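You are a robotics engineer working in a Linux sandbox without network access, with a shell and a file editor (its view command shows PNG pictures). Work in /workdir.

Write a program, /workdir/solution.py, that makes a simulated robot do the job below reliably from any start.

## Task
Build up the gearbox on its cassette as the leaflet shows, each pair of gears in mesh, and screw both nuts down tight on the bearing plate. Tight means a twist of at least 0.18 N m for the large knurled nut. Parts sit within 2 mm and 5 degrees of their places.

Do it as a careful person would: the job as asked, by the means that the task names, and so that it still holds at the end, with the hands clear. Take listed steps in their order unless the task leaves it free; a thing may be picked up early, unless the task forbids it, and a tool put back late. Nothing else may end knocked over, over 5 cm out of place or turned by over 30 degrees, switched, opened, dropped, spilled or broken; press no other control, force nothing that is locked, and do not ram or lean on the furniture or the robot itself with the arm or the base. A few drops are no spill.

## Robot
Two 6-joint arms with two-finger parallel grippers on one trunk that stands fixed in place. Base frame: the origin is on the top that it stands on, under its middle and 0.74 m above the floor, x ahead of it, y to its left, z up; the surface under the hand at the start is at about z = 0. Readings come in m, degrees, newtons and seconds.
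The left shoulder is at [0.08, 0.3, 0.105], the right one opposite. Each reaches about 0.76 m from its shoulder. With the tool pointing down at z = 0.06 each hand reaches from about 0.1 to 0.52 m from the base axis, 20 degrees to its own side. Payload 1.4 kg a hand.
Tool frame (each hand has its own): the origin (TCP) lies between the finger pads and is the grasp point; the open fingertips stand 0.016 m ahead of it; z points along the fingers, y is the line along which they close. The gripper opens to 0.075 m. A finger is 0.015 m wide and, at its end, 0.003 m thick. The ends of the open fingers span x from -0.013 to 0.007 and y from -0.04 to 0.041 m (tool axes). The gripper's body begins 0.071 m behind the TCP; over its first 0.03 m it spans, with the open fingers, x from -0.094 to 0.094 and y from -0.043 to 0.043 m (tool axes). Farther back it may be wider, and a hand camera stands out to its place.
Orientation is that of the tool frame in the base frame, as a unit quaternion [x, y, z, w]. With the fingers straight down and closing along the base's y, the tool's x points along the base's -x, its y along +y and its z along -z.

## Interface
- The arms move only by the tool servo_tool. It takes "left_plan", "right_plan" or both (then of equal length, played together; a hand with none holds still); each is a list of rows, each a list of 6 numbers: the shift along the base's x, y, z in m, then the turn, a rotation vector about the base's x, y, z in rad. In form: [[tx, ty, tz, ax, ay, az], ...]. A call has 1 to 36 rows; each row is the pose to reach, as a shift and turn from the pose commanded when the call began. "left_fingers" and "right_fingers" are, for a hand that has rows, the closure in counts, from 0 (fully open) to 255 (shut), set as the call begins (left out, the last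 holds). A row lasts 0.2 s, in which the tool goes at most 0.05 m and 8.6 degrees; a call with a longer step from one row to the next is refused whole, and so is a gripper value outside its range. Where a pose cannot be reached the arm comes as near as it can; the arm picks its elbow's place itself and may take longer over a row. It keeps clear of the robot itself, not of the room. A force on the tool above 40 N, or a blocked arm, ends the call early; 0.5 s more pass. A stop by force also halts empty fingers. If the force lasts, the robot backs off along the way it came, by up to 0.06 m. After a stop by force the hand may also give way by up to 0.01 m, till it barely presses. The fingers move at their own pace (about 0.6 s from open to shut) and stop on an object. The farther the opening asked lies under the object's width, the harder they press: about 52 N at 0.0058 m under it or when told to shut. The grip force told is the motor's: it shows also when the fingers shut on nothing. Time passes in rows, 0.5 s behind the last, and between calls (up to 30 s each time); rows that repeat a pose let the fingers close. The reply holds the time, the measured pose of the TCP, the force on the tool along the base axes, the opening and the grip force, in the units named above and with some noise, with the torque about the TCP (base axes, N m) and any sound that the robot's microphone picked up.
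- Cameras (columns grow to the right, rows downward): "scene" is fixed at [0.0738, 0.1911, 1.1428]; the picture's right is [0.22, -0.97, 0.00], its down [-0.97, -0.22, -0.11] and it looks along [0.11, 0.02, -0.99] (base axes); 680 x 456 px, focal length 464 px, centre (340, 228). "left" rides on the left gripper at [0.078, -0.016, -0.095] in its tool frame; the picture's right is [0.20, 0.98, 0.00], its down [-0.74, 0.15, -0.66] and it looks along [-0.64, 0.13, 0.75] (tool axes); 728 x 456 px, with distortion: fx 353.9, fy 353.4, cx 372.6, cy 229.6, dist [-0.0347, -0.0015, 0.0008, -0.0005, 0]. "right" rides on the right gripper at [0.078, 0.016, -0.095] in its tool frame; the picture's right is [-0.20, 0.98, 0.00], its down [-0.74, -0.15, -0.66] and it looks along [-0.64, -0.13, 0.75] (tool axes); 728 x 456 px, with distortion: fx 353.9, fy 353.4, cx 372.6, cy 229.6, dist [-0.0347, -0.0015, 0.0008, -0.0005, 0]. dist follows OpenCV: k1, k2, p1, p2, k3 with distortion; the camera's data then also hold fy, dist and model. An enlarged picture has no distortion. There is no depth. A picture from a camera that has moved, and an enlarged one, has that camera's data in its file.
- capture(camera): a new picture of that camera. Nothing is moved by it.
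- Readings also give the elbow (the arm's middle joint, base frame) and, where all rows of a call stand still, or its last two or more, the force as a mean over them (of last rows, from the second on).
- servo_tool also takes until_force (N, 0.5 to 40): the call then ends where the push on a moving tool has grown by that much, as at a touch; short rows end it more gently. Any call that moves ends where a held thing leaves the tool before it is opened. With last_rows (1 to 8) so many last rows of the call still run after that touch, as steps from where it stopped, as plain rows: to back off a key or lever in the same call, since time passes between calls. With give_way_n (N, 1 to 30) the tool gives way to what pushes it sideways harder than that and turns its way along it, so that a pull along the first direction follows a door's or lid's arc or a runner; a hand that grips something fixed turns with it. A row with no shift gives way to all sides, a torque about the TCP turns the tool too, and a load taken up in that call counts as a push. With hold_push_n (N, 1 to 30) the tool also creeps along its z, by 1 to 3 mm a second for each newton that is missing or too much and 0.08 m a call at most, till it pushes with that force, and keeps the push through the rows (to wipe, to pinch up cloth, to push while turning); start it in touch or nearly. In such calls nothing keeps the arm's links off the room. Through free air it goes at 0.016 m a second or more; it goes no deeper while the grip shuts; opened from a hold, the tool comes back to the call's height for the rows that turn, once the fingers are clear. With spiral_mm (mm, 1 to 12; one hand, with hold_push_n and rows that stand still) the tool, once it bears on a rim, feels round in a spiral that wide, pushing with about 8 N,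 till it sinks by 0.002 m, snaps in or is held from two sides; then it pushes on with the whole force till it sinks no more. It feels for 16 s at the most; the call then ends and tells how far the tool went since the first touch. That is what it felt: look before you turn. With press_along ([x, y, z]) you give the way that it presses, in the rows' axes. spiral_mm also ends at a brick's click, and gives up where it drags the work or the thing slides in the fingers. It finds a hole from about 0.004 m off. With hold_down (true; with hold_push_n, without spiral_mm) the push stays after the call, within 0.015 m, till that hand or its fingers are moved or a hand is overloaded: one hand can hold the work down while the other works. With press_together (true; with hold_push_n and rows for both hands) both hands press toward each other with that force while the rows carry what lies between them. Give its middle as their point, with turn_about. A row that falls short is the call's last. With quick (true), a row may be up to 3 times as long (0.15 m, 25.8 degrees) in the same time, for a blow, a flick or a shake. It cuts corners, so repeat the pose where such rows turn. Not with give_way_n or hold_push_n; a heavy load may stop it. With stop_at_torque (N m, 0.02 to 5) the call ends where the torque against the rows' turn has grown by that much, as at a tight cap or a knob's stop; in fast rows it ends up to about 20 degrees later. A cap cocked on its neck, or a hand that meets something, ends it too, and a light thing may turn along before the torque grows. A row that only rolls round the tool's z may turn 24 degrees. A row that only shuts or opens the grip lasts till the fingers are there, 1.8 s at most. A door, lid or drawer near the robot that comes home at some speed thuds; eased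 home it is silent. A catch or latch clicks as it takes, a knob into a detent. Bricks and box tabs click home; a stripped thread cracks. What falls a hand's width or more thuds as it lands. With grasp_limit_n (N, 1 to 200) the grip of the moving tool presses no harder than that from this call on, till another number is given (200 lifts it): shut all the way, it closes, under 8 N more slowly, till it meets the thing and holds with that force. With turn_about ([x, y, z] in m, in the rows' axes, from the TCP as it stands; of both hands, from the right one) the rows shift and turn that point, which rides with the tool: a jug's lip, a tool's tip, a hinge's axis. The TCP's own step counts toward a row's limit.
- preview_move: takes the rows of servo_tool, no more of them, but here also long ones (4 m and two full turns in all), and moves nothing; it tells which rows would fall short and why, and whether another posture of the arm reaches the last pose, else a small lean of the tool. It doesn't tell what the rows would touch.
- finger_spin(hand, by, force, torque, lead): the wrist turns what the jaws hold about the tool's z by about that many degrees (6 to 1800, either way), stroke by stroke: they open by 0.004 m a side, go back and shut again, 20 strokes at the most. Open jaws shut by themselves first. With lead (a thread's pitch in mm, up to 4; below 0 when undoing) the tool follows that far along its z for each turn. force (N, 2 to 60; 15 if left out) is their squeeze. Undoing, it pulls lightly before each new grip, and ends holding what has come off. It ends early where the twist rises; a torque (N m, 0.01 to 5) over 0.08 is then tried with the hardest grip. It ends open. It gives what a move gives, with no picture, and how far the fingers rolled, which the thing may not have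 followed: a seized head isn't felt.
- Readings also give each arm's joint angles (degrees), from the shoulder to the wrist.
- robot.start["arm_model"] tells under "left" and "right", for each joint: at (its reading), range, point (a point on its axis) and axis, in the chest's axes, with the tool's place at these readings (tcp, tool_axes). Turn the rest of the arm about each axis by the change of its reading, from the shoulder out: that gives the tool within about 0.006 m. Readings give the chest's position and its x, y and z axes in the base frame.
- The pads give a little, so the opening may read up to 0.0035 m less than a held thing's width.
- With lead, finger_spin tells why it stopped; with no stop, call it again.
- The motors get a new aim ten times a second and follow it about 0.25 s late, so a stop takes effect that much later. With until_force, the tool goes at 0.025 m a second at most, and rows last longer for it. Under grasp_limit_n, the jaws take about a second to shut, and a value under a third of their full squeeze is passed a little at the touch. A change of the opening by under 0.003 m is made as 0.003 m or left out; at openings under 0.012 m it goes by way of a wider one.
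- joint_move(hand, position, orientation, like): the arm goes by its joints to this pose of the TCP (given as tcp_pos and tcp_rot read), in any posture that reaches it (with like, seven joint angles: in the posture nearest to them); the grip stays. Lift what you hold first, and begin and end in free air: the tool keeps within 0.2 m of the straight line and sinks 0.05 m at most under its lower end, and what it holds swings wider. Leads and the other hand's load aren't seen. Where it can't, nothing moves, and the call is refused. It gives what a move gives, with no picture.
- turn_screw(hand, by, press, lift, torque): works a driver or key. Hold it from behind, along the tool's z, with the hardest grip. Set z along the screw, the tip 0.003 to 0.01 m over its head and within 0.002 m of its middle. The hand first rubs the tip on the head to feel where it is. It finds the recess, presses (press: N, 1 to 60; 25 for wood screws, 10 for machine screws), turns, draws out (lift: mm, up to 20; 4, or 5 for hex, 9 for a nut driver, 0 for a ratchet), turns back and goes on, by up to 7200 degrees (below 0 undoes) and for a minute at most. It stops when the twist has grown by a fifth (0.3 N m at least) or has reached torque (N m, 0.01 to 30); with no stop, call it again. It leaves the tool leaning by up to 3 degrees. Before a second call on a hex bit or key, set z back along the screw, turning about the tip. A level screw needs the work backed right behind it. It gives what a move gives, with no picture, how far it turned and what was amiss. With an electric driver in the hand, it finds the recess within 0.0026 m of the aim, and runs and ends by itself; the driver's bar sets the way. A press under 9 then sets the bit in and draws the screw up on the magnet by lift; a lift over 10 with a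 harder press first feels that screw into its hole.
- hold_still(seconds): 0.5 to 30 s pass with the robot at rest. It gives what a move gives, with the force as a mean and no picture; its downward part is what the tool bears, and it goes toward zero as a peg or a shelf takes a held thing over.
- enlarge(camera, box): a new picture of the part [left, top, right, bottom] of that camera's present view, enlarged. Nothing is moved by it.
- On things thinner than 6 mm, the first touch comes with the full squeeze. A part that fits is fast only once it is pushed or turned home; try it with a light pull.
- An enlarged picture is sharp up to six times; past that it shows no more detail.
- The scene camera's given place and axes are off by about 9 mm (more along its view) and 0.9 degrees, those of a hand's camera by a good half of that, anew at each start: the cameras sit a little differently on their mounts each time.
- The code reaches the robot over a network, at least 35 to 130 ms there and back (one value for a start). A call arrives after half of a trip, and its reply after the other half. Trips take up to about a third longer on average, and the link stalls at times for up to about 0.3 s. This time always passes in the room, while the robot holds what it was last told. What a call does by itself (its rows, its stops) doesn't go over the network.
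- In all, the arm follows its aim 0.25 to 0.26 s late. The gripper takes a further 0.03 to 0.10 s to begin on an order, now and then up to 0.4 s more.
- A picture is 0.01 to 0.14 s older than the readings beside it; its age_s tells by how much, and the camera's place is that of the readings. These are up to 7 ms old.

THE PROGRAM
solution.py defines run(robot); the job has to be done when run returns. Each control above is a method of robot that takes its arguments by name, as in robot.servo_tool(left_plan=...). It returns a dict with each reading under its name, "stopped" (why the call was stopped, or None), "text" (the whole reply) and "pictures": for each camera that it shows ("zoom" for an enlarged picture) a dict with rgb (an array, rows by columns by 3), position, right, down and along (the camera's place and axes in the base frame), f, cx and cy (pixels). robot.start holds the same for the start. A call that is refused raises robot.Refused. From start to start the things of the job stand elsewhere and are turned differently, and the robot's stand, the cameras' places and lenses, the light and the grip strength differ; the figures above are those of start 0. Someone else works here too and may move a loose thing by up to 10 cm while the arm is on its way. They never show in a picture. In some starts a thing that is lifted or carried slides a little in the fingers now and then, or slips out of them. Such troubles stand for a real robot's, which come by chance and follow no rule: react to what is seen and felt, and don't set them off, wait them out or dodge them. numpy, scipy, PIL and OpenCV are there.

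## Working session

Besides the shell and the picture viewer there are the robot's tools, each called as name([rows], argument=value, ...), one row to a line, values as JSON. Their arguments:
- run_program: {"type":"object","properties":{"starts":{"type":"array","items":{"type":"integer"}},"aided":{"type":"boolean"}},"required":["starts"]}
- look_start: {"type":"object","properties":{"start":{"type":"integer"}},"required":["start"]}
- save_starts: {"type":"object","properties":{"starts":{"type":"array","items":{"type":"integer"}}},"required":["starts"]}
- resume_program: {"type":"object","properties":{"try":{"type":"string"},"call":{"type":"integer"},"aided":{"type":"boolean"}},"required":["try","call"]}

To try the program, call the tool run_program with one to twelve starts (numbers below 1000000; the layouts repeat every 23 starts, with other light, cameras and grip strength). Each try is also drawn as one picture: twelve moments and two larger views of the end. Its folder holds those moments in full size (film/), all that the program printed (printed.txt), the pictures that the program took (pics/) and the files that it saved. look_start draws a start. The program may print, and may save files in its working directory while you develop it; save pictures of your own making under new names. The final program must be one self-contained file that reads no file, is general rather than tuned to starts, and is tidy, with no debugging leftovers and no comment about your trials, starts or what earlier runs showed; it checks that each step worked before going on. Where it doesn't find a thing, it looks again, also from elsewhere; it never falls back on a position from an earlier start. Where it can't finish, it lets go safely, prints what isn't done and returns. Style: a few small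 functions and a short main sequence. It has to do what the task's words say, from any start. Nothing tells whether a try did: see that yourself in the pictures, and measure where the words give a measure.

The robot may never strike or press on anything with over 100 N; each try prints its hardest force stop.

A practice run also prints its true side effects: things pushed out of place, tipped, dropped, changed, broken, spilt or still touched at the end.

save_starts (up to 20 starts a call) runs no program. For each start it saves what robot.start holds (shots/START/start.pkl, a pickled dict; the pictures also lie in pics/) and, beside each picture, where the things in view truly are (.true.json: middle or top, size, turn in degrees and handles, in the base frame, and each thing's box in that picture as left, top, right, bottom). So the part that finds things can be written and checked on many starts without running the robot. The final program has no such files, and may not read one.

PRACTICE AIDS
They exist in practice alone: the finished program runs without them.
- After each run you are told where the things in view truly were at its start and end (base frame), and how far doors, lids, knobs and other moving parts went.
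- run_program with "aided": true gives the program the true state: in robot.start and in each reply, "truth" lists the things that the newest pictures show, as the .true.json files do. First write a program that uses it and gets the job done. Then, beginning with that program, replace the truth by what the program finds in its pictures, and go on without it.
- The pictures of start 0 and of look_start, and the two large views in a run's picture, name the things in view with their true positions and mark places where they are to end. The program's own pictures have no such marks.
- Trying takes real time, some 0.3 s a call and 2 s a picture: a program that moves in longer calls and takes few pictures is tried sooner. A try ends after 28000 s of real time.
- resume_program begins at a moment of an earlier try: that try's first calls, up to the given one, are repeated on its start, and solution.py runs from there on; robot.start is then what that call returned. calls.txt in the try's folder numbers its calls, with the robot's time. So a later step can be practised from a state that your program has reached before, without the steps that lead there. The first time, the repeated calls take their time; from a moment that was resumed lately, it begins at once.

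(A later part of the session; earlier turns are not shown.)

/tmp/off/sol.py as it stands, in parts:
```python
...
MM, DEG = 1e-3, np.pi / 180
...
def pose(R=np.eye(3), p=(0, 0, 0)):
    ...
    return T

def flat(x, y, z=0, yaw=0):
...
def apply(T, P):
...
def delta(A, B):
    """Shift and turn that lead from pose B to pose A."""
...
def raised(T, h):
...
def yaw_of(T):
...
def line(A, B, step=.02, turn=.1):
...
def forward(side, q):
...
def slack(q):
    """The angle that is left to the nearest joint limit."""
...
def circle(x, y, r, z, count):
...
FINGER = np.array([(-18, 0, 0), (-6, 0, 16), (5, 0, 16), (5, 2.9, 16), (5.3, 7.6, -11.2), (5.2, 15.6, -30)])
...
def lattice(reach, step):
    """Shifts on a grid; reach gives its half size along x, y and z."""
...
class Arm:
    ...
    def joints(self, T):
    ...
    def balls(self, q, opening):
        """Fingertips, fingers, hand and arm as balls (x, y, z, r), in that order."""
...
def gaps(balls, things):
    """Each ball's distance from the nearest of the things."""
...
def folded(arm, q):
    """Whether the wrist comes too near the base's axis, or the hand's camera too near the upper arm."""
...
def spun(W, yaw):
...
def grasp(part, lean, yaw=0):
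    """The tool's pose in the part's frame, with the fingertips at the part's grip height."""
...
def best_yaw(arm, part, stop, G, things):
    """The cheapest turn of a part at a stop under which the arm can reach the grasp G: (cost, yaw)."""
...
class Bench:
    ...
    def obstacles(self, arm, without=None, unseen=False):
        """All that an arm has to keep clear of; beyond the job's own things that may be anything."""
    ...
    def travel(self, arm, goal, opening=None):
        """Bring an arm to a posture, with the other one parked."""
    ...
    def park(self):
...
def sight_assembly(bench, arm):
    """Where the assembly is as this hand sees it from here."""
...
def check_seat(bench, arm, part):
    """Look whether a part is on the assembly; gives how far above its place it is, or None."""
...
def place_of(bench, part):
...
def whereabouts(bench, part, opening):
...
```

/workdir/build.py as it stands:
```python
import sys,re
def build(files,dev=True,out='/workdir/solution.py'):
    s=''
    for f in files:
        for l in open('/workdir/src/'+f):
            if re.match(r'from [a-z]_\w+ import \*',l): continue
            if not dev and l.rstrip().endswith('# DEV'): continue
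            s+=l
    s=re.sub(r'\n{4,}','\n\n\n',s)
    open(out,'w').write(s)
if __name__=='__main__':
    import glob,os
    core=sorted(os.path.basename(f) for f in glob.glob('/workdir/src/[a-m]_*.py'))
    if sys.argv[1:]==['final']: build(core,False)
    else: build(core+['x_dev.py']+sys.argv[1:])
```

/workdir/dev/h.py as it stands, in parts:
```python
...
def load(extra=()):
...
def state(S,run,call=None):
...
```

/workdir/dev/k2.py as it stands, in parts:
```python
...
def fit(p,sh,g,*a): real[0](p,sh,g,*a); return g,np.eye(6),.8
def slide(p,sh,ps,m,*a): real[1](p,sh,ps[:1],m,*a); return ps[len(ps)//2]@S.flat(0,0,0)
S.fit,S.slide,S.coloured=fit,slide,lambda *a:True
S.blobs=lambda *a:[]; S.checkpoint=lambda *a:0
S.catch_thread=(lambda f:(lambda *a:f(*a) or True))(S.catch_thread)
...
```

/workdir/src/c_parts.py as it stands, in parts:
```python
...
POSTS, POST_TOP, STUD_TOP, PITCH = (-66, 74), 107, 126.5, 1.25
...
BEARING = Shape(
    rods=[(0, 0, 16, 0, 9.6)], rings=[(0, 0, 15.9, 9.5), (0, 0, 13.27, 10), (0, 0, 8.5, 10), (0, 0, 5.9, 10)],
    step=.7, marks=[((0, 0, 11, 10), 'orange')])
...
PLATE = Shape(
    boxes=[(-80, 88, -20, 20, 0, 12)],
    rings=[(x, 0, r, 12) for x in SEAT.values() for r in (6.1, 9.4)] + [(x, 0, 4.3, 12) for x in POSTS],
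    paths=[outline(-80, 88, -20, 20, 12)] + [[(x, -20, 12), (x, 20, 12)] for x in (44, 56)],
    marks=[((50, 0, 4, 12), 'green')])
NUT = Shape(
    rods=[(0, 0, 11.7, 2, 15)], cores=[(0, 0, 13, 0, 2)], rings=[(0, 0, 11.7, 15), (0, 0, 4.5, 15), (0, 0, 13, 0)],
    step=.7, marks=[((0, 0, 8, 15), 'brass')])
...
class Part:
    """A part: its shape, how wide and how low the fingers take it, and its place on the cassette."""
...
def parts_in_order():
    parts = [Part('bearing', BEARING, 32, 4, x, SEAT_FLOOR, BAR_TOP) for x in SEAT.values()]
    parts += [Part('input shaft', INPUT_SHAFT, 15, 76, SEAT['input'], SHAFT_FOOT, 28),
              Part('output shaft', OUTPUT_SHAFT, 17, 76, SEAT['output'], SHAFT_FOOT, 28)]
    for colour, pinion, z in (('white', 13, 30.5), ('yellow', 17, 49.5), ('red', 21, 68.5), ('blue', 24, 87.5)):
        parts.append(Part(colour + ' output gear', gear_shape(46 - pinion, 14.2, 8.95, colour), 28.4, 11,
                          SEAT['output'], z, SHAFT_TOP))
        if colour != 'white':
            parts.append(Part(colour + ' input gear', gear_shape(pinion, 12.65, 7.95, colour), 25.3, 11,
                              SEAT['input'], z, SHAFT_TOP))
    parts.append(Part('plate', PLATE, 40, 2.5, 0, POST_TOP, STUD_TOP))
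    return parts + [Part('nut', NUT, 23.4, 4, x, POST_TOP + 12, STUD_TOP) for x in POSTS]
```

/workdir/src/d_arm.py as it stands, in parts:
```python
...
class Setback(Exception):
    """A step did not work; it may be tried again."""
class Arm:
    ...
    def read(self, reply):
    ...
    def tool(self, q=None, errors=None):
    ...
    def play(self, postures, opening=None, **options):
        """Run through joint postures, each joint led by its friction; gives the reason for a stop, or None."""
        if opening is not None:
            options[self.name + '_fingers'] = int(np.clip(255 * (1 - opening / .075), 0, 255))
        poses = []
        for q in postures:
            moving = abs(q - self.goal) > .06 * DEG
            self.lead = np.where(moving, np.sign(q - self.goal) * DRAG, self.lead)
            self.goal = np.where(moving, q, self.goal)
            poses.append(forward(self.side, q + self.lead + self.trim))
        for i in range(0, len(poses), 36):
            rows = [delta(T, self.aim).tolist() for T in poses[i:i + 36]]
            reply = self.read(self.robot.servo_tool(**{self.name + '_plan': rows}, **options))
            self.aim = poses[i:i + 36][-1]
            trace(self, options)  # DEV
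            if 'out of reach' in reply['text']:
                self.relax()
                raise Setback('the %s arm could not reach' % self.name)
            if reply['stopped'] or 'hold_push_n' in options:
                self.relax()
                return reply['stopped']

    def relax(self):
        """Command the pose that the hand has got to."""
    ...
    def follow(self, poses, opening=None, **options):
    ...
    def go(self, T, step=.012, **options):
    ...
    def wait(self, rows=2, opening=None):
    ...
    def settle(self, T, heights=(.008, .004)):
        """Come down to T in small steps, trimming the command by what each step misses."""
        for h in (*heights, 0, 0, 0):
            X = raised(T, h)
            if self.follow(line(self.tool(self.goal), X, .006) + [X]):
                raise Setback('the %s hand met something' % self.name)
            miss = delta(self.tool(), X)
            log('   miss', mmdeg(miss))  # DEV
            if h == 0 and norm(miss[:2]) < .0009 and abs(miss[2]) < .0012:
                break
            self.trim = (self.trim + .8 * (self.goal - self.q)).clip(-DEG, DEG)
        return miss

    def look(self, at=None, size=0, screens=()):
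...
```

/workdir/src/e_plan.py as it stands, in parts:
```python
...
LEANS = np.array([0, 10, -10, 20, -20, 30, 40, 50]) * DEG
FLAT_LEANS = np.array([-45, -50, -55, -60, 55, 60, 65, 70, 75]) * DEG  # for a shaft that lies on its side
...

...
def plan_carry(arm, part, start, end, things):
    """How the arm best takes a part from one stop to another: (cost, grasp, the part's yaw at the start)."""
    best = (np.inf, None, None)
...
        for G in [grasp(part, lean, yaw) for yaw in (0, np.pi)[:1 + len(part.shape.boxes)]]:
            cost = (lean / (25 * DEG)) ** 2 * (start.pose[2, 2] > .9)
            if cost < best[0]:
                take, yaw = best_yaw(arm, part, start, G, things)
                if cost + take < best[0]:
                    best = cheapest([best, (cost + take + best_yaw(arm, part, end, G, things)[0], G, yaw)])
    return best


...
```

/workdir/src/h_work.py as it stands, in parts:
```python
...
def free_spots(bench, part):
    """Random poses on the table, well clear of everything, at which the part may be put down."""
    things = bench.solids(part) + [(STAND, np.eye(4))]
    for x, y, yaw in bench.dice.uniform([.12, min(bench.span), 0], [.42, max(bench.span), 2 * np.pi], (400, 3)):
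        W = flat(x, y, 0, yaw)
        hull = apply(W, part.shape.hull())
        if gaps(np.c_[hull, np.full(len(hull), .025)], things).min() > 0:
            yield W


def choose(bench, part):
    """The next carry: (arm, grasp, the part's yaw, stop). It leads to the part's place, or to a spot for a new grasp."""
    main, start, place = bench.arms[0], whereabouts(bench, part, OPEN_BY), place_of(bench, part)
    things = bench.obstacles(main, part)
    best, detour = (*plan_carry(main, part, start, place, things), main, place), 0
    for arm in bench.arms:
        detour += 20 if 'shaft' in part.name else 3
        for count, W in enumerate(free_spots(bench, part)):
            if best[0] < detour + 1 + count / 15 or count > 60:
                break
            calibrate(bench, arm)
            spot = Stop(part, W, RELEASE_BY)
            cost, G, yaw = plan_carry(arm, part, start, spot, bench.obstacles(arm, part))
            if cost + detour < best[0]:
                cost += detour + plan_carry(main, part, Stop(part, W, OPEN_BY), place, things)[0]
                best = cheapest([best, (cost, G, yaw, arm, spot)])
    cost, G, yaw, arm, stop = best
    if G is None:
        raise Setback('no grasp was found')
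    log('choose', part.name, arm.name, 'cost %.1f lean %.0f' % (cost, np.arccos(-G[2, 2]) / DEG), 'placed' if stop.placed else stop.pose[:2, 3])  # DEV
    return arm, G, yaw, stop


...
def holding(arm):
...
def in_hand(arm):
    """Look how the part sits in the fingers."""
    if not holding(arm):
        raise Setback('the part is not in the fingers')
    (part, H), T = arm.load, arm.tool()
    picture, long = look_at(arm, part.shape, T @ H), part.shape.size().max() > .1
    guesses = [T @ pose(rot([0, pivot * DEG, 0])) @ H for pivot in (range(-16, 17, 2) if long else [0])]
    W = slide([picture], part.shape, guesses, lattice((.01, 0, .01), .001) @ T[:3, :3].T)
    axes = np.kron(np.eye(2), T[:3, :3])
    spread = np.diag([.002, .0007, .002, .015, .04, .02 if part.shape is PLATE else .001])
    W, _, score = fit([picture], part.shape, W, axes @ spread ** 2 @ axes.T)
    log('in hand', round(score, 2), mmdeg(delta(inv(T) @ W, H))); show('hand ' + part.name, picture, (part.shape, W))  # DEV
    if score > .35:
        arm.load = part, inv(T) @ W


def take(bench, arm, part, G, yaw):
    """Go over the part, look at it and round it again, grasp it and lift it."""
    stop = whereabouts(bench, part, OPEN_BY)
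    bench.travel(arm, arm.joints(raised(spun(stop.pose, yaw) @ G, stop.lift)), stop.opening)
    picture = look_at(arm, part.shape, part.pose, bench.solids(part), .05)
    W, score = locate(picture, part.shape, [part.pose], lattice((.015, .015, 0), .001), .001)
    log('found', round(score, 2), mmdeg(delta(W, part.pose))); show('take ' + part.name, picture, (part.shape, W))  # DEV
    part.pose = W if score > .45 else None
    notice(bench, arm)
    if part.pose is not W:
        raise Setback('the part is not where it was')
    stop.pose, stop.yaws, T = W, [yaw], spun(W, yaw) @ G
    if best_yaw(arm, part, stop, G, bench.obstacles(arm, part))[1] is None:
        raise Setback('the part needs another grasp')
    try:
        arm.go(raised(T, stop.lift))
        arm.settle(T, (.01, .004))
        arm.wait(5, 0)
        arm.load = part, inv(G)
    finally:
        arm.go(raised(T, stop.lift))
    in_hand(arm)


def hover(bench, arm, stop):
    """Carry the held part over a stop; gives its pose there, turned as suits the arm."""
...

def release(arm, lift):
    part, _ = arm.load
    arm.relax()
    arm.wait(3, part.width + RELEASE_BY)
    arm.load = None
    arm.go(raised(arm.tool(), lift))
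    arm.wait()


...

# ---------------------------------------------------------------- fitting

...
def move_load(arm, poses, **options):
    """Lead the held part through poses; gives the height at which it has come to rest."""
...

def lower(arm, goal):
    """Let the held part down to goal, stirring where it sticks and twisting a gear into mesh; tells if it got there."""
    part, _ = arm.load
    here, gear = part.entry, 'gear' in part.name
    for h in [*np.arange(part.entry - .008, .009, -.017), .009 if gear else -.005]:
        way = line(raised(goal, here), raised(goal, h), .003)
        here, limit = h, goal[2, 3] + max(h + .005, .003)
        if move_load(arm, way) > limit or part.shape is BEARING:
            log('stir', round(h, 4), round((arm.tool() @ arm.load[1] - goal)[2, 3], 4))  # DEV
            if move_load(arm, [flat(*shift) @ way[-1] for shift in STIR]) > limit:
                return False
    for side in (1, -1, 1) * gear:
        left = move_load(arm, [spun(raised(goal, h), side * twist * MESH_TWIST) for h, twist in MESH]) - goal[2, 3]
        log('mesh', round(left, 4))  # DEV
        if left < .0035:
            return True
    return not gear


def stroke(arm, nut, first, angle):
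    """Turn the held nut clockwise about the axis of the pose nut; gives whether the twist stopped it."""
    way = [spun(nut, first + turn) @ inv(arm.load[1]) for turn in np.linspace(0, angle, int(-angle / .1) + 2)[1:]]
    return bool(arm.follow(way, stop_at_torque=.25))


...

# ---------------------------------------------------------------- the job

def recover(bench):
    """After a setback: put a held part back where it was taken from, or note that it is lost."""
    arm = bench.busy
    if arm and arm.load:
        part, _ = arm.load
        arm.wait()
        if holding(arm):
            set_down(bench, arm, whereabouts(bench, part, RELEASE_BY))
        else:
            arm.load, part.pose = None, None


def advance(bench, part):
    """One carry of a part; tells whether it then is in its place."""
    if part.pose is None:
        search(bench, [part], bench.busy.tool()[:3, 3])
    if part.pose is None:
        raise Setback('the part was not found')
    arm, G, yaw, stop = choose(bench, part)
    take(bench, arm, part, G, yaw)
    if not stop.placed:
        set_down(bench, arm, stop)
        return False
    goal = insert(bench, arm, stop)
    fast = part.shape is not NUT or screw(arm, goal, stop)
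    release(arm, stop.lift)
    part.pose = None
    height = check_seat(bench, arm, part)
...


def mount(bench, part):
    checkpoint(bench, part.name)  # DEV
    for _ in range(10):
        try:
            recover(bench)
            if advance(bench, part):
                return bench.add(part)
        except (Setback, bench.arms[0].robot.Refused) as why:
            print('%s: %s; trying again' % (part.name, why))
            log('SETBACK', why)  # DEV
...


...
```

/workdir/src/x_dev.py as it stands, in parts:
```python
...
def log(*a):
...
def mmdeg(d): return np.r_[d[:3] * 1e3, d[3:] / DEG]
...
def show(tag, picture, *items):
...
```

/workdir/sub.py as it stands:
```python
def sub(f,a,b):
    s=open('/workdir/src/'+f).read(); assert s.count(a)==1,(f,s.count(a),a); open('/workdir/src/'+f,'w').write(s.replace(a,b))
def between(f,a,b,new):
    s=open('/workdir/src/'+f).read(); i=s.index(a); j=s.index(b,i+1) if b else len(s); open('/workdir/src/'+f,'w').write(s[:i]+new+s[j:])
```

```bash
cd /workdir; ls runs/033_start4/state*; grep -A14 "choose bearing left cost 1.3" runs/033_start4/log.txt | sed -E 's/ +/ /g' | cut -c1-120; cat > dev/k5.py <<'E'
from h import *
S=load(); from numpy.linalg import inv,norm; DEG=S.DEG
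b=state(S,'033_start4',int(sys.argv[1])); p=b.loose[0]; a=b.arms[0]; print(p.name,p.pose)
th=b.obstacles(a,p); st=S.whereabouts(b,p,S.OPEN_BY); pl=S.place_of(b,p)
for lean in np.arange(-90,91,5):
    G=S.grasp(p,lean*DEG); o=''
    for yaw in st.yaws:
        T=S.spun(st.pose,yaw)@G; q=a.joints(T); g=S.gaps(a.balls(q,st.opening),th); own=S.gaps(a.balls(q,st.opening)[S.HAND:],[(p.shape,p.pose)]).min()
        if T[2,2]<-.3: o+=' | z%5.1f tipz %5.1f slack %5.1f %5.1f fold %d tips %5.1f gap %5.1f own %4.1f'%(np.arccos(-T[2,2])/DEG,T[2,3]*1e3,S.slack(q)/DEG,S.slack(a.joints(S.raised(T,st.lift)))/DEG,S.folded(a,q),g[:S.TIPS].min()*1e3,g[S.TIPS:].min()*1e3,own*1e3)
    print(lean,'place',np.round(S.best_yaw(a,p,pl,G,th)[0],1),o)
E
cd dev; python3 k5.py $(ls ../runs/033_start4/state* | sed 's/.*_//;s/.pkl//' | sort -n | sed -n 3p)
```

```text
runs/033_start4/state_105.pkl
runs/033_start4/state_195.pkl
runs/033_start4/state_233.pkl
runs/033_start4/state_79.pkl
choose bearing left cost 1.3 lean 0 placed
route 0 15
 t191.8 l [413.38 241.66 58.49] err [-0.39 1.76 2.34 0.28 -0.49 -0.57] F [-0.9 0.8 0.6] w50.6 g 0.1 {'left_fingers': 84}
found 0.7 [-0.13 -1.19 -4.38 -0. 0.08 -0. ]
 t193.5 l [415.75 239.36 56.76] err [ 2.82 2.56 7.11 0.25 -1.15 -0.01] F [1.8 0.6 1.3] w50.6 g 0.0 
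 t195.3 l [414.98 239.28 30.51] err [ 2.32 2.43 5.85 0.26 -0.94 -0.01] F [1.1 0.3 1. ] w50.6 g 0.1 
 miss [ 1.13 0.66 2.38 0.08 -0.47 0.07]
 t196.3 l [413.89 239.09 23.03] err [ 2.27 2.69 6.23 0.09 -1.08 0.04] F [0.5 1.1 0.7] w50.6 g 0.0 
 miss [ 0.03 0.47 0.9 -0.14 -0.24 0.07]
 t197.3 l [412.85 238.48 17.09] err [ 1.3 2.39 5.04 0.14 -0.37 -0.03] F [0.8 0.1 0.3] w50.6 g 0.1 
 miss [-1. -0.14 -1.05 0.03 0.66 -0.06]
 t198.3 l [413.05 237.48 15.81] err [ 0.64 1.24 2.95 0.25 -0.08 -0.19] F [ 1.9 -0.1 0.3] w50.6 g 0.0 
 miss [-0.8 -1.14 -2.33 0.14 0.42 -0.17]
 t199.3 l [413.23 237.98 15.13] err [ 0.14 0.78 0.4 0.22 0.05 -0.09] F [2.3 0. 1.4] w50.4 g 0.0 
 miss [-0.63 -0.64 -3.01 0.01 0.2 0.06]
input shaft [[ 0.11 -0.04 -0.99  0.29]
 [-0.01 -1.    0.04  0.35]
 [-0.99 -0.   -0.11  0.02]
 [ 0.    0.    0.    1.  ]]
-90 place inf  | z  6.6 tipz  22.3 slack  32.0  29.4 fold 1 tips   6.0 gap -23.3 own 55.3
-85 place inf  | z 11.6 tipz  22.1 slack  28.7  31.6 fold 1 tips   5.7 gap -24.0 own 60.0
-80 place 1.0  | z 16.6 tipz  21.7 slack  25.5  32.7 fold 1 tips   5.3 gap -24.0 own 62.3
-75 place 0.9  | z 21.6 tipz  21.3 slack  22.4  29.9 fold 1 tips   5.1 gap -24.0 own 61.1
-70 place 0.4  | z 26.6 tipz  20.8 slack  19.4  27.0 fold 1 tips   4.8 gap -24.0 own 60.0
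-65 place 0.3  | z 31.6 tipz  20.3 slack  16.5  24.3 fold 1 tips   4.6 gap -24.0 own 58.6
-60 place 0.3  | z 36.6 tipz  19.6 slack  13.8  21.7 fold 1 tips   4.4 gap -19.8 own 56.6
-55 place 0.4  | z 41.6 tipz  18.9 slack  11.2  19.2 fold 0 tips   4.3 gap -16.7 own 54.6
-50 place 0.4  | z 46.6 tipz  18.2 slack   8.9  16.9 fold 0 tips   4.2 gap -17.1 own 52.8
-45 place 0.4  | z 51.6 tipz  17.4 slack   6.9  14.8 fold 0 tips   4.1 gap -23.8 own 51.0
-40 place 0.4  | z 56.6 tipz  16.5 slack   5.2  13.1 fold 0 tips   4.1 gap -31.9 own 49.4
-35 place 0.4  | z 61.6 tipz  15.6 slack   3.8  11.6 fold 0 tips   4.1 gap -36.0 own 47.9
-30 place 0.4  | z 66.6 tipz  14.7 slack   3.1  10.6 fold 0 tips   4.2 gap -36.0 own 46.6
-25 place 0.4  | z 71.6 tipz  13.7 slack   3.0   9.0 fold 0 tips   4.3 gap -36.0 own 45.4
-20 place 0.5 
-15 place 0.5 
-10 place 0.5 
-5 place 0.7 
0 place 0.4 
5 place 0.0 
10 place 0.0 
15 place 0.0 
20 place 0.1 
25 place 0.1  | z 71.6 tipz  14.7 slack   6.3   5.1 fold 0 tips   0.0 gap -42.0 own 44.7
30 place 0.1  | z 66.6 tipz  15.6 slack   3.6   4.2 fold 0 tips   0.7 gap -42.0 own 45.6
35 place 0.1  | z 61.6 tipz  16.5 slack   1.6   4.0 fold 0 tips   1.5 gap -32.2 own 46.7
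40 place 0.1  | z 56.6 tipz  17.3 slack   0.5   4.7 fold 0 tips   2.3 gap -36.0 own 47.7
45 place 0.1  | z 51.6 tipz  18.2 slack   0.3   5.9 fold 0 tips   3.2 gap -36.0 own 48.7
50 place 0.1  | z 46.6 tipz  18.9 slack   1.0   7.6 fold 0 tips   4.1 gap -36.0 own 49.9
55 place 0.1  | z 41.6 tipz  19.6 slack   2.4   9.6 fold 0 tips   4.3 gap -36.0 own 51.3
60 place 0.1  | z 36.6 tipz  20.2 slack   4.1  11.7 fold 0 tips   4.4 gap -36.0 own 52.9
65 place 0.1  | z 31.6 tipz  20.8 slack   6.2  12.0 fold 0 tips   4.6 gap -36.0 own 54.5
70 place 0.2  | z 26.6 tipz  21.3 slack   2.7   2.2 fold 0 tips   4.8 gap -32.4 own 56.4
75 place 0.2  | z 21.6 tipz  21.7 slack  -5.9  -6.3 fold 0 tips   5.1 gap -26.5 own 58.3
80 place 0.3  | z 16.6 tipz  22.0 slack -13.2 -13.6 fold 0 tips   5.3 gap -19.2 own 60.3
85 place inf  | z 11.6 tipz  22.3 slack -19.4 -19.7 fold 0 tips   5.7 gap -11.0 own 61.7
90 place inf  | z  6.6 tipz  22.4 slack -24.6 -24.9 fold 0 tips   6.0 gap -11.0 own 62.9
```

```bash
cd /workdir; python3 - <<'E'
from sub import *
sub('c_parts.py',"Part('bearing', BEARING, 32, 4,","Part('bearing', BEARING, 32, 4.5,")
sub('d_arm.py','''        poses = []
        for q in postures:''','''        poses = [self.aim]
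        for q in postures:''')
sub('d_arm.py','''            poses.append(forward(self.side, q + self.lead + self.trim))
        for i in range(0, len(poses), 36):''','''            poses += line(poses[-1], forward(self.side, q + self.lead + self.trim), .045, .14)
        for i in range(1, len(poses), 36):''')
sub('d_arm.py','''            self.trim = (self.trim + .8 * (self.goal - self.q)).clip(-DEG, DEG)
        return miss''','''            self.trim = (self.trim + .8 * (self.goal - self.q)).clip(-DEG, DEG)
            self.lead = self.lead * (self.lead * (self.goal - self.q) > 0)
        self.lead = np.zeros(6)''')
sub('e_plan.py','''FLAT_LEANS = np.array([-45, -50, -55, -60, 55, 60, 65, 70, 75]) * DEG''','''FLAT_LEANS = np.outer(np.arange(45, 126, 10), [1, -1]).ravel() * DEG''')
sub('e_plan.py','''            cost = (lean / (25 * DEG)) ** 2 * (start.pose[2, 2] > .9)''','''            cost = (lean / (25 * DEG)) ** 2 if upright else (abs(lean) / (90 * DEG) - 1) ** 2''')
sub('e_plan.py','''    best = (np.inf, None, None)
    for lean in end.leans if start.pose[2, 2] > .9 else FLAT_LEANS:''','''    best, upright = (np.inf, None, None), start.pose[2, 2] > .9
    for lean in end.leans if upright else FLAT_LEANS:''')
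sub('h_work.py','''        W = flat(x, y, 0, yaw)
''','''        W = flat(x, y, 0, yaw) @ (np.eye(4) if part.pose[2, 2] > .9 else part.shape.rests[-1])
''')
sub('h_work.py',"""detour += 20 if 'shaft' in part.name else 3""","""detour += 20 if 'shaft' in part.name and part.pose[2, 2] > .9 else 3""")
between('h_work.py','''    W = slide([picture], part.shape, guesses, lattice((.01''','def take','''    slid = slide([picture], part.shape, guesses, lattice((.01, 0, .01), .001) @ T[:3, :3].T)
    spread = np.kron(np.eye(2), T[:3, :3]) * [.002, .0007, .002, .015, .04, .02 if part.shape is PLATE else .001]
    W, _, score = max((fit([picture], part.shape, guess, spread @ spread.T) for guess in (T @ H, slid)),
                      key=lambda found: found[2] - 10 * norm(delta(found[0], T @ H)[:3]))
    log('in hand', round(score, 2), mmdeg(delta(inv(T) @ W, H))); show('hand ' + part.name, picture, (part.shape, W))  # DEV
    if score > .35:
        arm.load = part, inv(T) @ W


''')
between('h_work.py','def release','# ---------------------------------------------------------------- fitting','''def release(arm):
    part, _ = arm.load
    arm.relax()
    arm.wait(3, part.width + RELEASE_BY)
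    arm.load = None


def set_down(bench, arm, stop):
    W = hover(bench, arm, stop)
    part, H = arm.load
    try:
        arm.settle(raised(W, part.entry * stop.placed + .002) @ inv(H))
        arm.go(raised(W, -.004) @ inv(H), .003)
        release(arm)
        part.pose = W
    finally:
        arm.go(raised(W, stop.lift) @ inv(H))


''')
sub('h_work.py','''for shift in STIR]) > limit:
                return False''','''for shift in STIR]) > limit and part.shape is not BEARING:
                return False''')
between('h_work.py','def stroke','# ---------------------------------------------------------------- the job','''def turn(arm, W, G, yaw, **options):
    """Turn the hand about the axis of a nut at W, till it has the grasp G of it at that yaw."""
    now = (yaw_of(inv(W) @ arm.tool() @ inv(G)) - 1) % (-2 * np.pi) + 1
    return arm.follow([spun(W, a) @ G for a in np.linspace(now, yaw, int(abs(yaw - now) / .12) + 2)], **options)


def catch_thread(arm, goal, angle):
    """Set the held nut on its stud and give it a first stroke; tells whether it then resists a light pull."""
    nut, H = arm.load
    pressed = raised(goal, nut.entry - .004)
    move_load(arm, line(raised(goal, nut.entry), pressed, .002))
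    turn(arm, pressed, inv(H), angle, stop_at_torque=.25)
    T = arm.tool()
    arm.follow([raised(T, h) for h in (0, .002, .004, .006)])
    caught = (arm.tool() - T)[2, 3] < .003 and holding(arm)
    log('pull', round((T @ H - goal)[2, 3], 4), round((arm.tool() - T)[2, 3], 4))  # DEV
    if caught:
        arm.relax()
        arm.wait(3, nut.width + REGRIP_BY)
    turn(arm, raised(goal, nut.entry + .004 * (not caught)), inv(H), 0)
    return caught


def insert(bench, arm, stop):
    """Put the held part on the assembly, let go and lift the hand."""
    part, _ = arm.load
    for _ in range(3):
        W = hover(bench, arm, stop)
        goal, G = sight_assembly(bench, arm) @ inv(bench.cassette) @ W, inv(arm.load[1])
        try:
            arm.settle(raised(goal, part.entry + .002) @ G)
            if catch_thread(arm, goal, *stop.swing) if part.shape is NUT else lower(arm, goal):
                part.pose = None
                return release(arm)
        finally:
            arm.follow(line(arm.tool(), raised(goal, stop.lift) @ G, .008) + [raised(goal, stop.lift) @ G] * 2)
    raise Setback('the part does not go in')


def tighten(arm, axis):
    """Twist the held nut further by small steps, till the wrist tells a twist well over the one asked for."""
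    T = arm.tool()
    for angle in np.arange(1, 25) * DEG:
        arm.follow([spun(axis, -angle) @ inv(axis) @ T] * 2)
        log('tighten', round(angle / DEG), arm.reply[arm.name + '_torque'], round(yaw_of(arm.tool() @ inv(T)) / DEG, 1), spy(arm))  # DEV
        if abs(arm.reply[arm.name + '_torque'][2]) > TIGHT:
            return True
    return False


def screw(bench, arm, nut):
    """Run a nut that sits on its stud down, stroke by stroke; tells whether it has become tight."""
    stop = place_of(bench, nut)
    (angle,), G = stop.swing, grasp(nut, *stop.leans, *stop.yaws)
    bench.travel(arm, arm.joints(raised(stop.pose, stop.lift) @ G), nut.width + REGRIP_BY)
    goal, height = sight_assembly(bench, arm) @ nut.place, np.clip((nut.pose - stop.pose)[2, 3], 0, nut.entry)
    step = PITCH * MM * -angle / (2 * np.pi)
    try:
        arm.settle(raised(goal, height) @ G, (.012, .005))
        for _ in range(int(1.3 * nut.entry / step)):
            arm.wait(4, 0)
            log('stroke', round(height, 4), mmdeg(delta(arm.tool(), raised(goal, height) @ G)))  # DEV
            if abs(arm.width - nut.width) > .004:
                raise Setback('the nut is not in the fingers')
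            tight = turn(arm, raised(goal, height), G, angle, stop_at_torque=.25) and tighten(arm, goal)
            height = max(0, height - step)
            arm.relax() if tight else None
            arm.wait(3, nut.width + REGRIP_BY)
            turn(arm, raised(goal, height), G, 0)
            if tight:
                return True
        return False
    finally:
        arm.wait(3, nut.width + REGRIP_BY)
        arm.follow(line(arm.tool(), raised(goal, stop.lift) @ G, .008) + [raised(goal, stop.lift) @ G] * 2)


''')
between('h_work.py','''    arm, G, yaw, stop = choose(bench, part)
    take''','def mount','''    if part.shape is NUT and whereabouts(bench, part, 0).placed:
        arm = bench.arms[0]
        fast = screw(bench, arm, part)
    else:
        arm, G, yaw, stop = choose(bench, part)
        take(bench, arm, part, G, yaw)
        if not stop.placed:
            set_down(bench, arm, stop)
            return False
        insert(bench, arm, stop)
        fast = part.shape is not NUT
    part.pose = None
    height = check_seat(bench, arm, part)
    return fast and height is not None and height < .003


''')
sub('h_work.py','''                part.pose = None
                return release(arm)''','''                return release(arm)''')
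sub('e_plan.py','''OPEN_BY, RELEASE_BY, MESH_TWIST = .018, .006, 11 * DEG''','''OPEN_BY, REGRIP_BY, RELEASE_BY, MESH_TWIST = .018, .014, .006, 11 * DEG''')
sub('h_work.py','''STIR = ''','''TIGHT = .33
STIR = ''')
sub('h_work.py','''    recover(bench)
    bench.park()''','''    try:
        recover(bench)
        bench.park()
    except (Setback, robot.Refused) as why:
        print('The hands could not be cleared: %s.' % why)''')
sub('h_work.py','''for _ in range(10):''','''for _ in range(12):''')
E
cat >> src/x_dev.py <<'E'
def spy(arm):
    if 'truth' not in arm.robot.start: return ''
    r = arm.robot.r.capture(camera=arm.name); arm.robot.calls += 1
    return [(t['centre'][2], t['yaw']) for t in r['truth'] if 'nut' in t['name']]
E
cat > src/t_tight.py <<'E'
TIGHT = .62
E
cd dev; sed -i 's/^S.blobs=lambda \*a:\[\];/S.blobs=lambda *a:[]; S.spy=lambda *a:0;/' k2.py; timeout 280 python3 k2.py 0 2>&1 | tail -4; cat > k6.py <<'E'
from h import *
S=load(); b=state(S,sys.argv[1],int(sys.argv[2])); p=b.loose[0]
for i in range(3):
    t0=time.time(); arm,G,yaw,stop=S.choose(b,p); print(open('/tmp/off/log.txt').read().split('\n')[-2],time.time()-t0); p.pose=stop.pose
    if stop.placed: break
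E
python3 k6.py 033_start4 195
```

```text
blue input gear 24 401 1.8
plate 48 479 2.8
nut 85 689 2.8
nut 85 900 3.1
choose input shaft left cost 4.6 lean 115 [0.35 0.12] 0.9798152446746826
choose input shaft left cost 0.9 lean 75 placed 0.18819761276245117
```

```bash
cd /workdir; python3 - <<'E'
from sub import *
sub('e_plan.py','''FLAT_LEANS = np.outer(np.arange(45, 126, 10), [1, -1]).ravel() * DEG  # for a shaft that lies on its side''',
'''RAISING_LEANS = np.array([-65, -70, -60, -75, -55]) * DEG  # to stand up a shaft that lies on its side
SHIFTING_LEANS = np.outer([85, 75, 95, 65, 105, 115, 125], [1, -1]).ravel() * DEG  # to lay it elsewhere''')
sub('e_plan.py','''    for lean in end.leans if upright else FLAT_LEANS:''','''    for rank, lean in enumerate(end.leans if upright else RAISING_LEANS if end.placed else SHIFTING_LEANS):''')
sub('e_plan.py','''else (abs(lean) / (90 * DEG) - 1) ** 2''','''else rank / 10''')
between('h_work.py','TIGHT = ','MESH = ','TIGHT = .33\n')
between('h_work.py','def lower','''    for side in (1, -1, 1)''','''def stir(arm, W, limit):
    """Lead the held part round W in widening circles; tells whether it has sunk below the height limit."""
    for radius in np.arange(1.5, 6) * MM:
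        log('stir', radius, round((arm.tool() @ arm.load[1])[2, 3] - limit, 4))  # DEV
        if move_load(arm, [flat(*shift) @ W for shift in circle(0, 0, radius, 0, 10)] + [W]) < limit:
            return True
    return False


def lower(arm, goal):
    """Let the held part down to goal, stirring where it sticks and twisting a gear into mesh; tells if it got there."""
    part, H = arm.load
    here, gear = part.entry, 'gear' in part.name
    overlap = max(0, part.tip - apply(inv(H), FINGER[2] * MM)[2]) if part.short else 0
    for h in [*np.arange(part.entry - .008, .009, -.017), .009 if gear else -.005]:
        way = line(raised(goal, here), raised(goal, h), .003)
        here, limit = h, goal[2, 3] + max(h + .005, .0025 + overlap)
        if (move_load(arm, way) > limit or part.short) and not stir(arm, way[-1], limit):
            return False
''')
E
cd dev; timeout 280 python3 k2.py 0 2>&1 | tail -2; python3 k6.py 033_start4 195; cd ..; python3 build.py t_tight.py
```

```text
nut 85 684 2.8
nut 85 895 3.1
choose input shaft left cost 5.7 lean 115 [0.1  0.49] 1.206188678741455
choose input shaft left cost 1.1 lean 65 placed 0.05682945251464844
```

run_program(starts=[7,4,3], aided=true)

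```text
start 7: the program ran to its end; ended at 2665 s after 1782 calls; force stops 0; side effects: none; picture: runs/034_start7/film.png
truly, at the start (base frame, m): ball bearing middle [0.213, 0.077, 0.005], turned -178.0 degrees; ball bearing middle [0.187, 0.273, 0.005], turned -10.0 degrees; input shaft middle [0.269, 0.276, 0.054], turned -60.0 degrees; output shaft middle [0.419, 0.247, 0.059], turned -123.0 degrees; white banded output gear middle [0.193, 0.166, 0.01], turned 27.0 degrees; yellow banded output gear middle [0.335, -0.134, 0.01], turned -174.0 degrees; yellow banded input gear middle [0.406, 0.164, 0.01], turned 168.0 degrees; red banded output gear middle [0.421, -0.025, 0.01], turned -127.0 degrees; red banded input gear middle [0.456, 0.461, 0.01], turned 146.0 degrees; blue banded output gear middle [0.321, -0.266, 0.01], turned 167.0 degrees; blue banded input gear middle [0.254, 0.491, 0.01], turned 2.0 degrees; bearing plate middle [0.214, -0.015, 0.006], turned 171.0 degrees; large knurled nut middle [0.436, 0.091, 0.008], turned -129.0 degrees; large knurled nut middle [0.469, -0.136, 0.008], turned 156.0 degrees; shaft block middle [0.434, 0.27, 0.012], turned -123.0 degrees; gearbox leaflet middle [0.631, 0.108, 0.133], turned -90.0 degrees
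truly, at the end (base frame, m): ball bearing middle [0.312, 0.131, 0.023], turned -154.0 degrees; input shaft middle [0.312, 0.131, 0.063], turned -79.0 degrees; output shaft middle [0.312, 0.085, 0.063], turned -154.0 degrees; white banded output gear middle [0.312, 0.085, 0.04], turned -30.0 degrees; yellow banded output gear middle [0.312, 0.085, 0.059], turned -135.0 degrees; yellow banded input gear middle [0.312, 0.131, 0.059], turned 133.0 degrees; red banded output gear middle [0.312, 0.085, 0.078], turned -114.0 degrees; red banded input gear middle [0.312, 0.131, 0.078], turned 74.0 degrees; blue banded output gear middle [0.152, 0.139, 0.01], turned -66.0 degrees; bearing plate middle [0.214, -0.015, 0.006], turned 171.0 degrees; large knurled nut middle [0.436, 0.091, 0.008], turned -129.0 degrees; large knurled nut middle [0.469, -0.136, 0.008], turned 156.0 degrees
yellow output gear: the part is not where it was; trying again
blue output gear: the part is not in the fingers; trying again
blue output gear: the left arm was stopped on its way; trying again
blue output gear: the part was not found; trying again
blue output gear: no free way for the left arm; trying again
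blue output gear: the part was not found; trying again
blue output gear: no free way for the left arm; trying again
blue output gear: the part was not found; trying again
blue output gear: the part was not found; trying again
blue output gear: the part was not found; trying again
blue output gear: the part was not found; trying again
blue output gear: the part was not found; trying again
blue output gear: the part was not found; trying again
Stopped: the blue output gear could not be fitted. Not done: blue output gear, blue input gear, plate, nut, nut.

start 4: the program ran to its end; ended at 584 s after 426 calls; force stops 0; side effects: none; picture: runs/034_start4/film.png
truly, at the start (base frame, m): ball bearing middle [0.358, 0.217, 0.005], turned -7.0 degrees; ball bearing middle [0.414, 0.233, 0.005], turned -93.0 degrees; input shaft middle [0.233, 0.351, 0.012], turned -91.0 degrees; output shaft middle [0.337, 0.28, 0.059], turned -90.0 degrees; white banded output gear middle [0.414, -0.022, 0.01], turned -77.0 degrees; yellow banded output gear middle [0.125, -0.181, 0.01], turned 135.0 degrees; yellow banded input gear middle [0.109, 0.176, 0.01], turned 94.0 degrees; red banded output gear middle [0.34, -0.222, 0.01], turned 9.0 degrees; blue banded output gear middle [0.395, -0.129, 0.01], turned 140.0 degrees; blue banded input gear middle [0.12, 0.021, 0.01], turned -51.0 degrees; bearing plate middle [0.227, -0.23, 0.006], turned -95.0 degrees; large knurled nut middle [0.445, 0.141, 0.008], turned 56.0 degrees; large knurled nut middle [0.416, 0.31, 0.008], turned -167.0 degrees; shaft block middle [0.337, 0.307, 0.012], turned -90.0 degrees; gearbox leaflet middle [0.581, 0.108, 0.133], turned -90.0 degrees; blue relay middle [0.244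, 0.558, 0.022], turned -90.0 degrees
truly, at the end (base frame, m): ball bearing middle [0.262, 0.131, 0.023], turned -24.0 degrees; ball bearing middle [0.262, 0.085, 0.023], turned -54.0 degrees; input shaft middle [0.262, 0.131, 0.063], turned 90.0 degrees; output shaft middle [0.262, 0.085, 0.063], turned -129.0 degrees; white banded output gear middle [0.262, 0.084, 0.04], turned -108.0 degrees; yellow banded output gear middle [0.262, 0.085, 0.059], turned -177.0 degrees; yellow banded input gear middle [0.109, 0.176, 0.01], turned 94.0 degrees; red banded input gear middle [0.223, 0.457, 0.01], turned 66.0 degrees; blue banded output gear middle [0.395, -0.129, 0.01], turned 140.0 degrees; blue banded input gear middle [0.12, 0.021, 0.01], turned -51.0 degrees; bearing plate middle [0.227, -0.23, 0.006], turned -95.0 degrees; large knurled nut middle [0.445, 0.141, 0.008], turned 56.0 degrees; large knurled nut middle [0.416, 0.31, 0.008], turned -167.0 degrees
bearing: the part is not in the fingers; trying again
yellow input gear: the left arm could not reach; trying again
yellow input gear: the left arm could not reach; trying again
yellow input gear: the left arm could not reach; trying again
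yellow input gear: the left arm could not reach; trying again
yellow input gear: the left arm could not reach; trying again
yellow input gear: the left arm could not reach; trying again
yellow input gear: the left arm could not reach; trying again
yellow input gear: the left arm could not reach; trying again
yellow input gear: the left arm could not reach; trying again
yellow input gear: the left arm could not reach; trying again
yellow input gear: the left arm could not reach; trying again
yellow input gear: the left arm could not reach; trying again
Stopped: the yellow input gear could not be fitted. Not done: yellow input gear, red output gear, red input gear, blue output gear, blue input gear, plate, nut, nut.

start 3: the program ran to its end; ended at 6921 s after 10134 calls; force stops 0; side effects: none; picture: runs/034_start3/film.png
truly, at the start (base frame, m): ball bearing middle [0.185, 0.378, 0.005], turned 142.0 degrees; ball bearing middle [0.472, 0.438, 0.005], turned -14.0 degrees; input shaft middle [0.272, 0.169, 0.062], turned -64.0 degrees; output shaft middle [0.366, 0.311, 0.059], turned -115.0 degrees; white banded output gear middle [0.343, -0.032, 0.01], turned -120.0 degrees; yellow banded output gear middle [0.169, -0.057, 0.01], turned -53.0 degrees; yellow banded input gear middle [0.416, 0.093, 0.01], turned -124.0 degrees; red banded output gear middle [0.393, -0.211, 0.01], turned -113.0 degrees; blue banded output gear middle [0.15, 0.152, 0.01], turned -149.0 degrees; blue banded input gear middle [0.334, 0.499, 0.01], turned -97.0 degrees; bearing plate middle [0.54, -0.148, 0.006], turned -172.0 degrees; large knurled nut middle [0.397, 0.484, 0.008], turned -161.0 degrees; large knurled nut middle [0.457, 0.021, 0.008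], turned 143.0 degrees; shaft block middle [0.378, 0.336, 0.012], turned -115.0 degrees; gearbox leaflet middle [0.614, 0.232, 0.133], turned -90.0 degrees; blue relay middle [0.294, 0.608, 0.022], turned -90.0 degrees
truly, at the end (base frame, m): ball bearing middle [0.312, 0.181, 0.023], turned 27.0 degrees; input shaft middle [0.312, 0.181, 0.063], turned -64.0 degrees; output shaft middle [0.312, 0.135, 0.063], turned -149.0 degrees; white banded output gear middle [0.312, 0.135, 0.04], turned -145.0 degrees; yellow banded output gear middle [0.312, 0.135, 0.059], turned -19.0 degrees; yellow banded input gear middle [0.312, 0.181, 0.059], turned -129.0 degrees; red banded output gear middle [0.312, 0.135, 0.078], turned -61.0 degrees; red banded input gear middle [0.312, 0.181, 0.078], turned -141.0 degrees; blue banded output gear middle [0.312, 0.135, 0.097], turned -147.0 degrees; blue banded input gear middle [0.313, 0.181, 0.097], turned -136.0 degrees; bearing plate middle [0.312, 0.154, 0.113], turned -90.0 degrees; large knurled nut middle [0.397, 0.484, 0.008], turned -161.0 degrees; large knurled nut middle [0.312, 0.224, 0.126], turned 56.0 degrees
red output gear: the part is not where it was; trying again
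Stopped: the nut could not be fitted. Not done: nut, nut.
```

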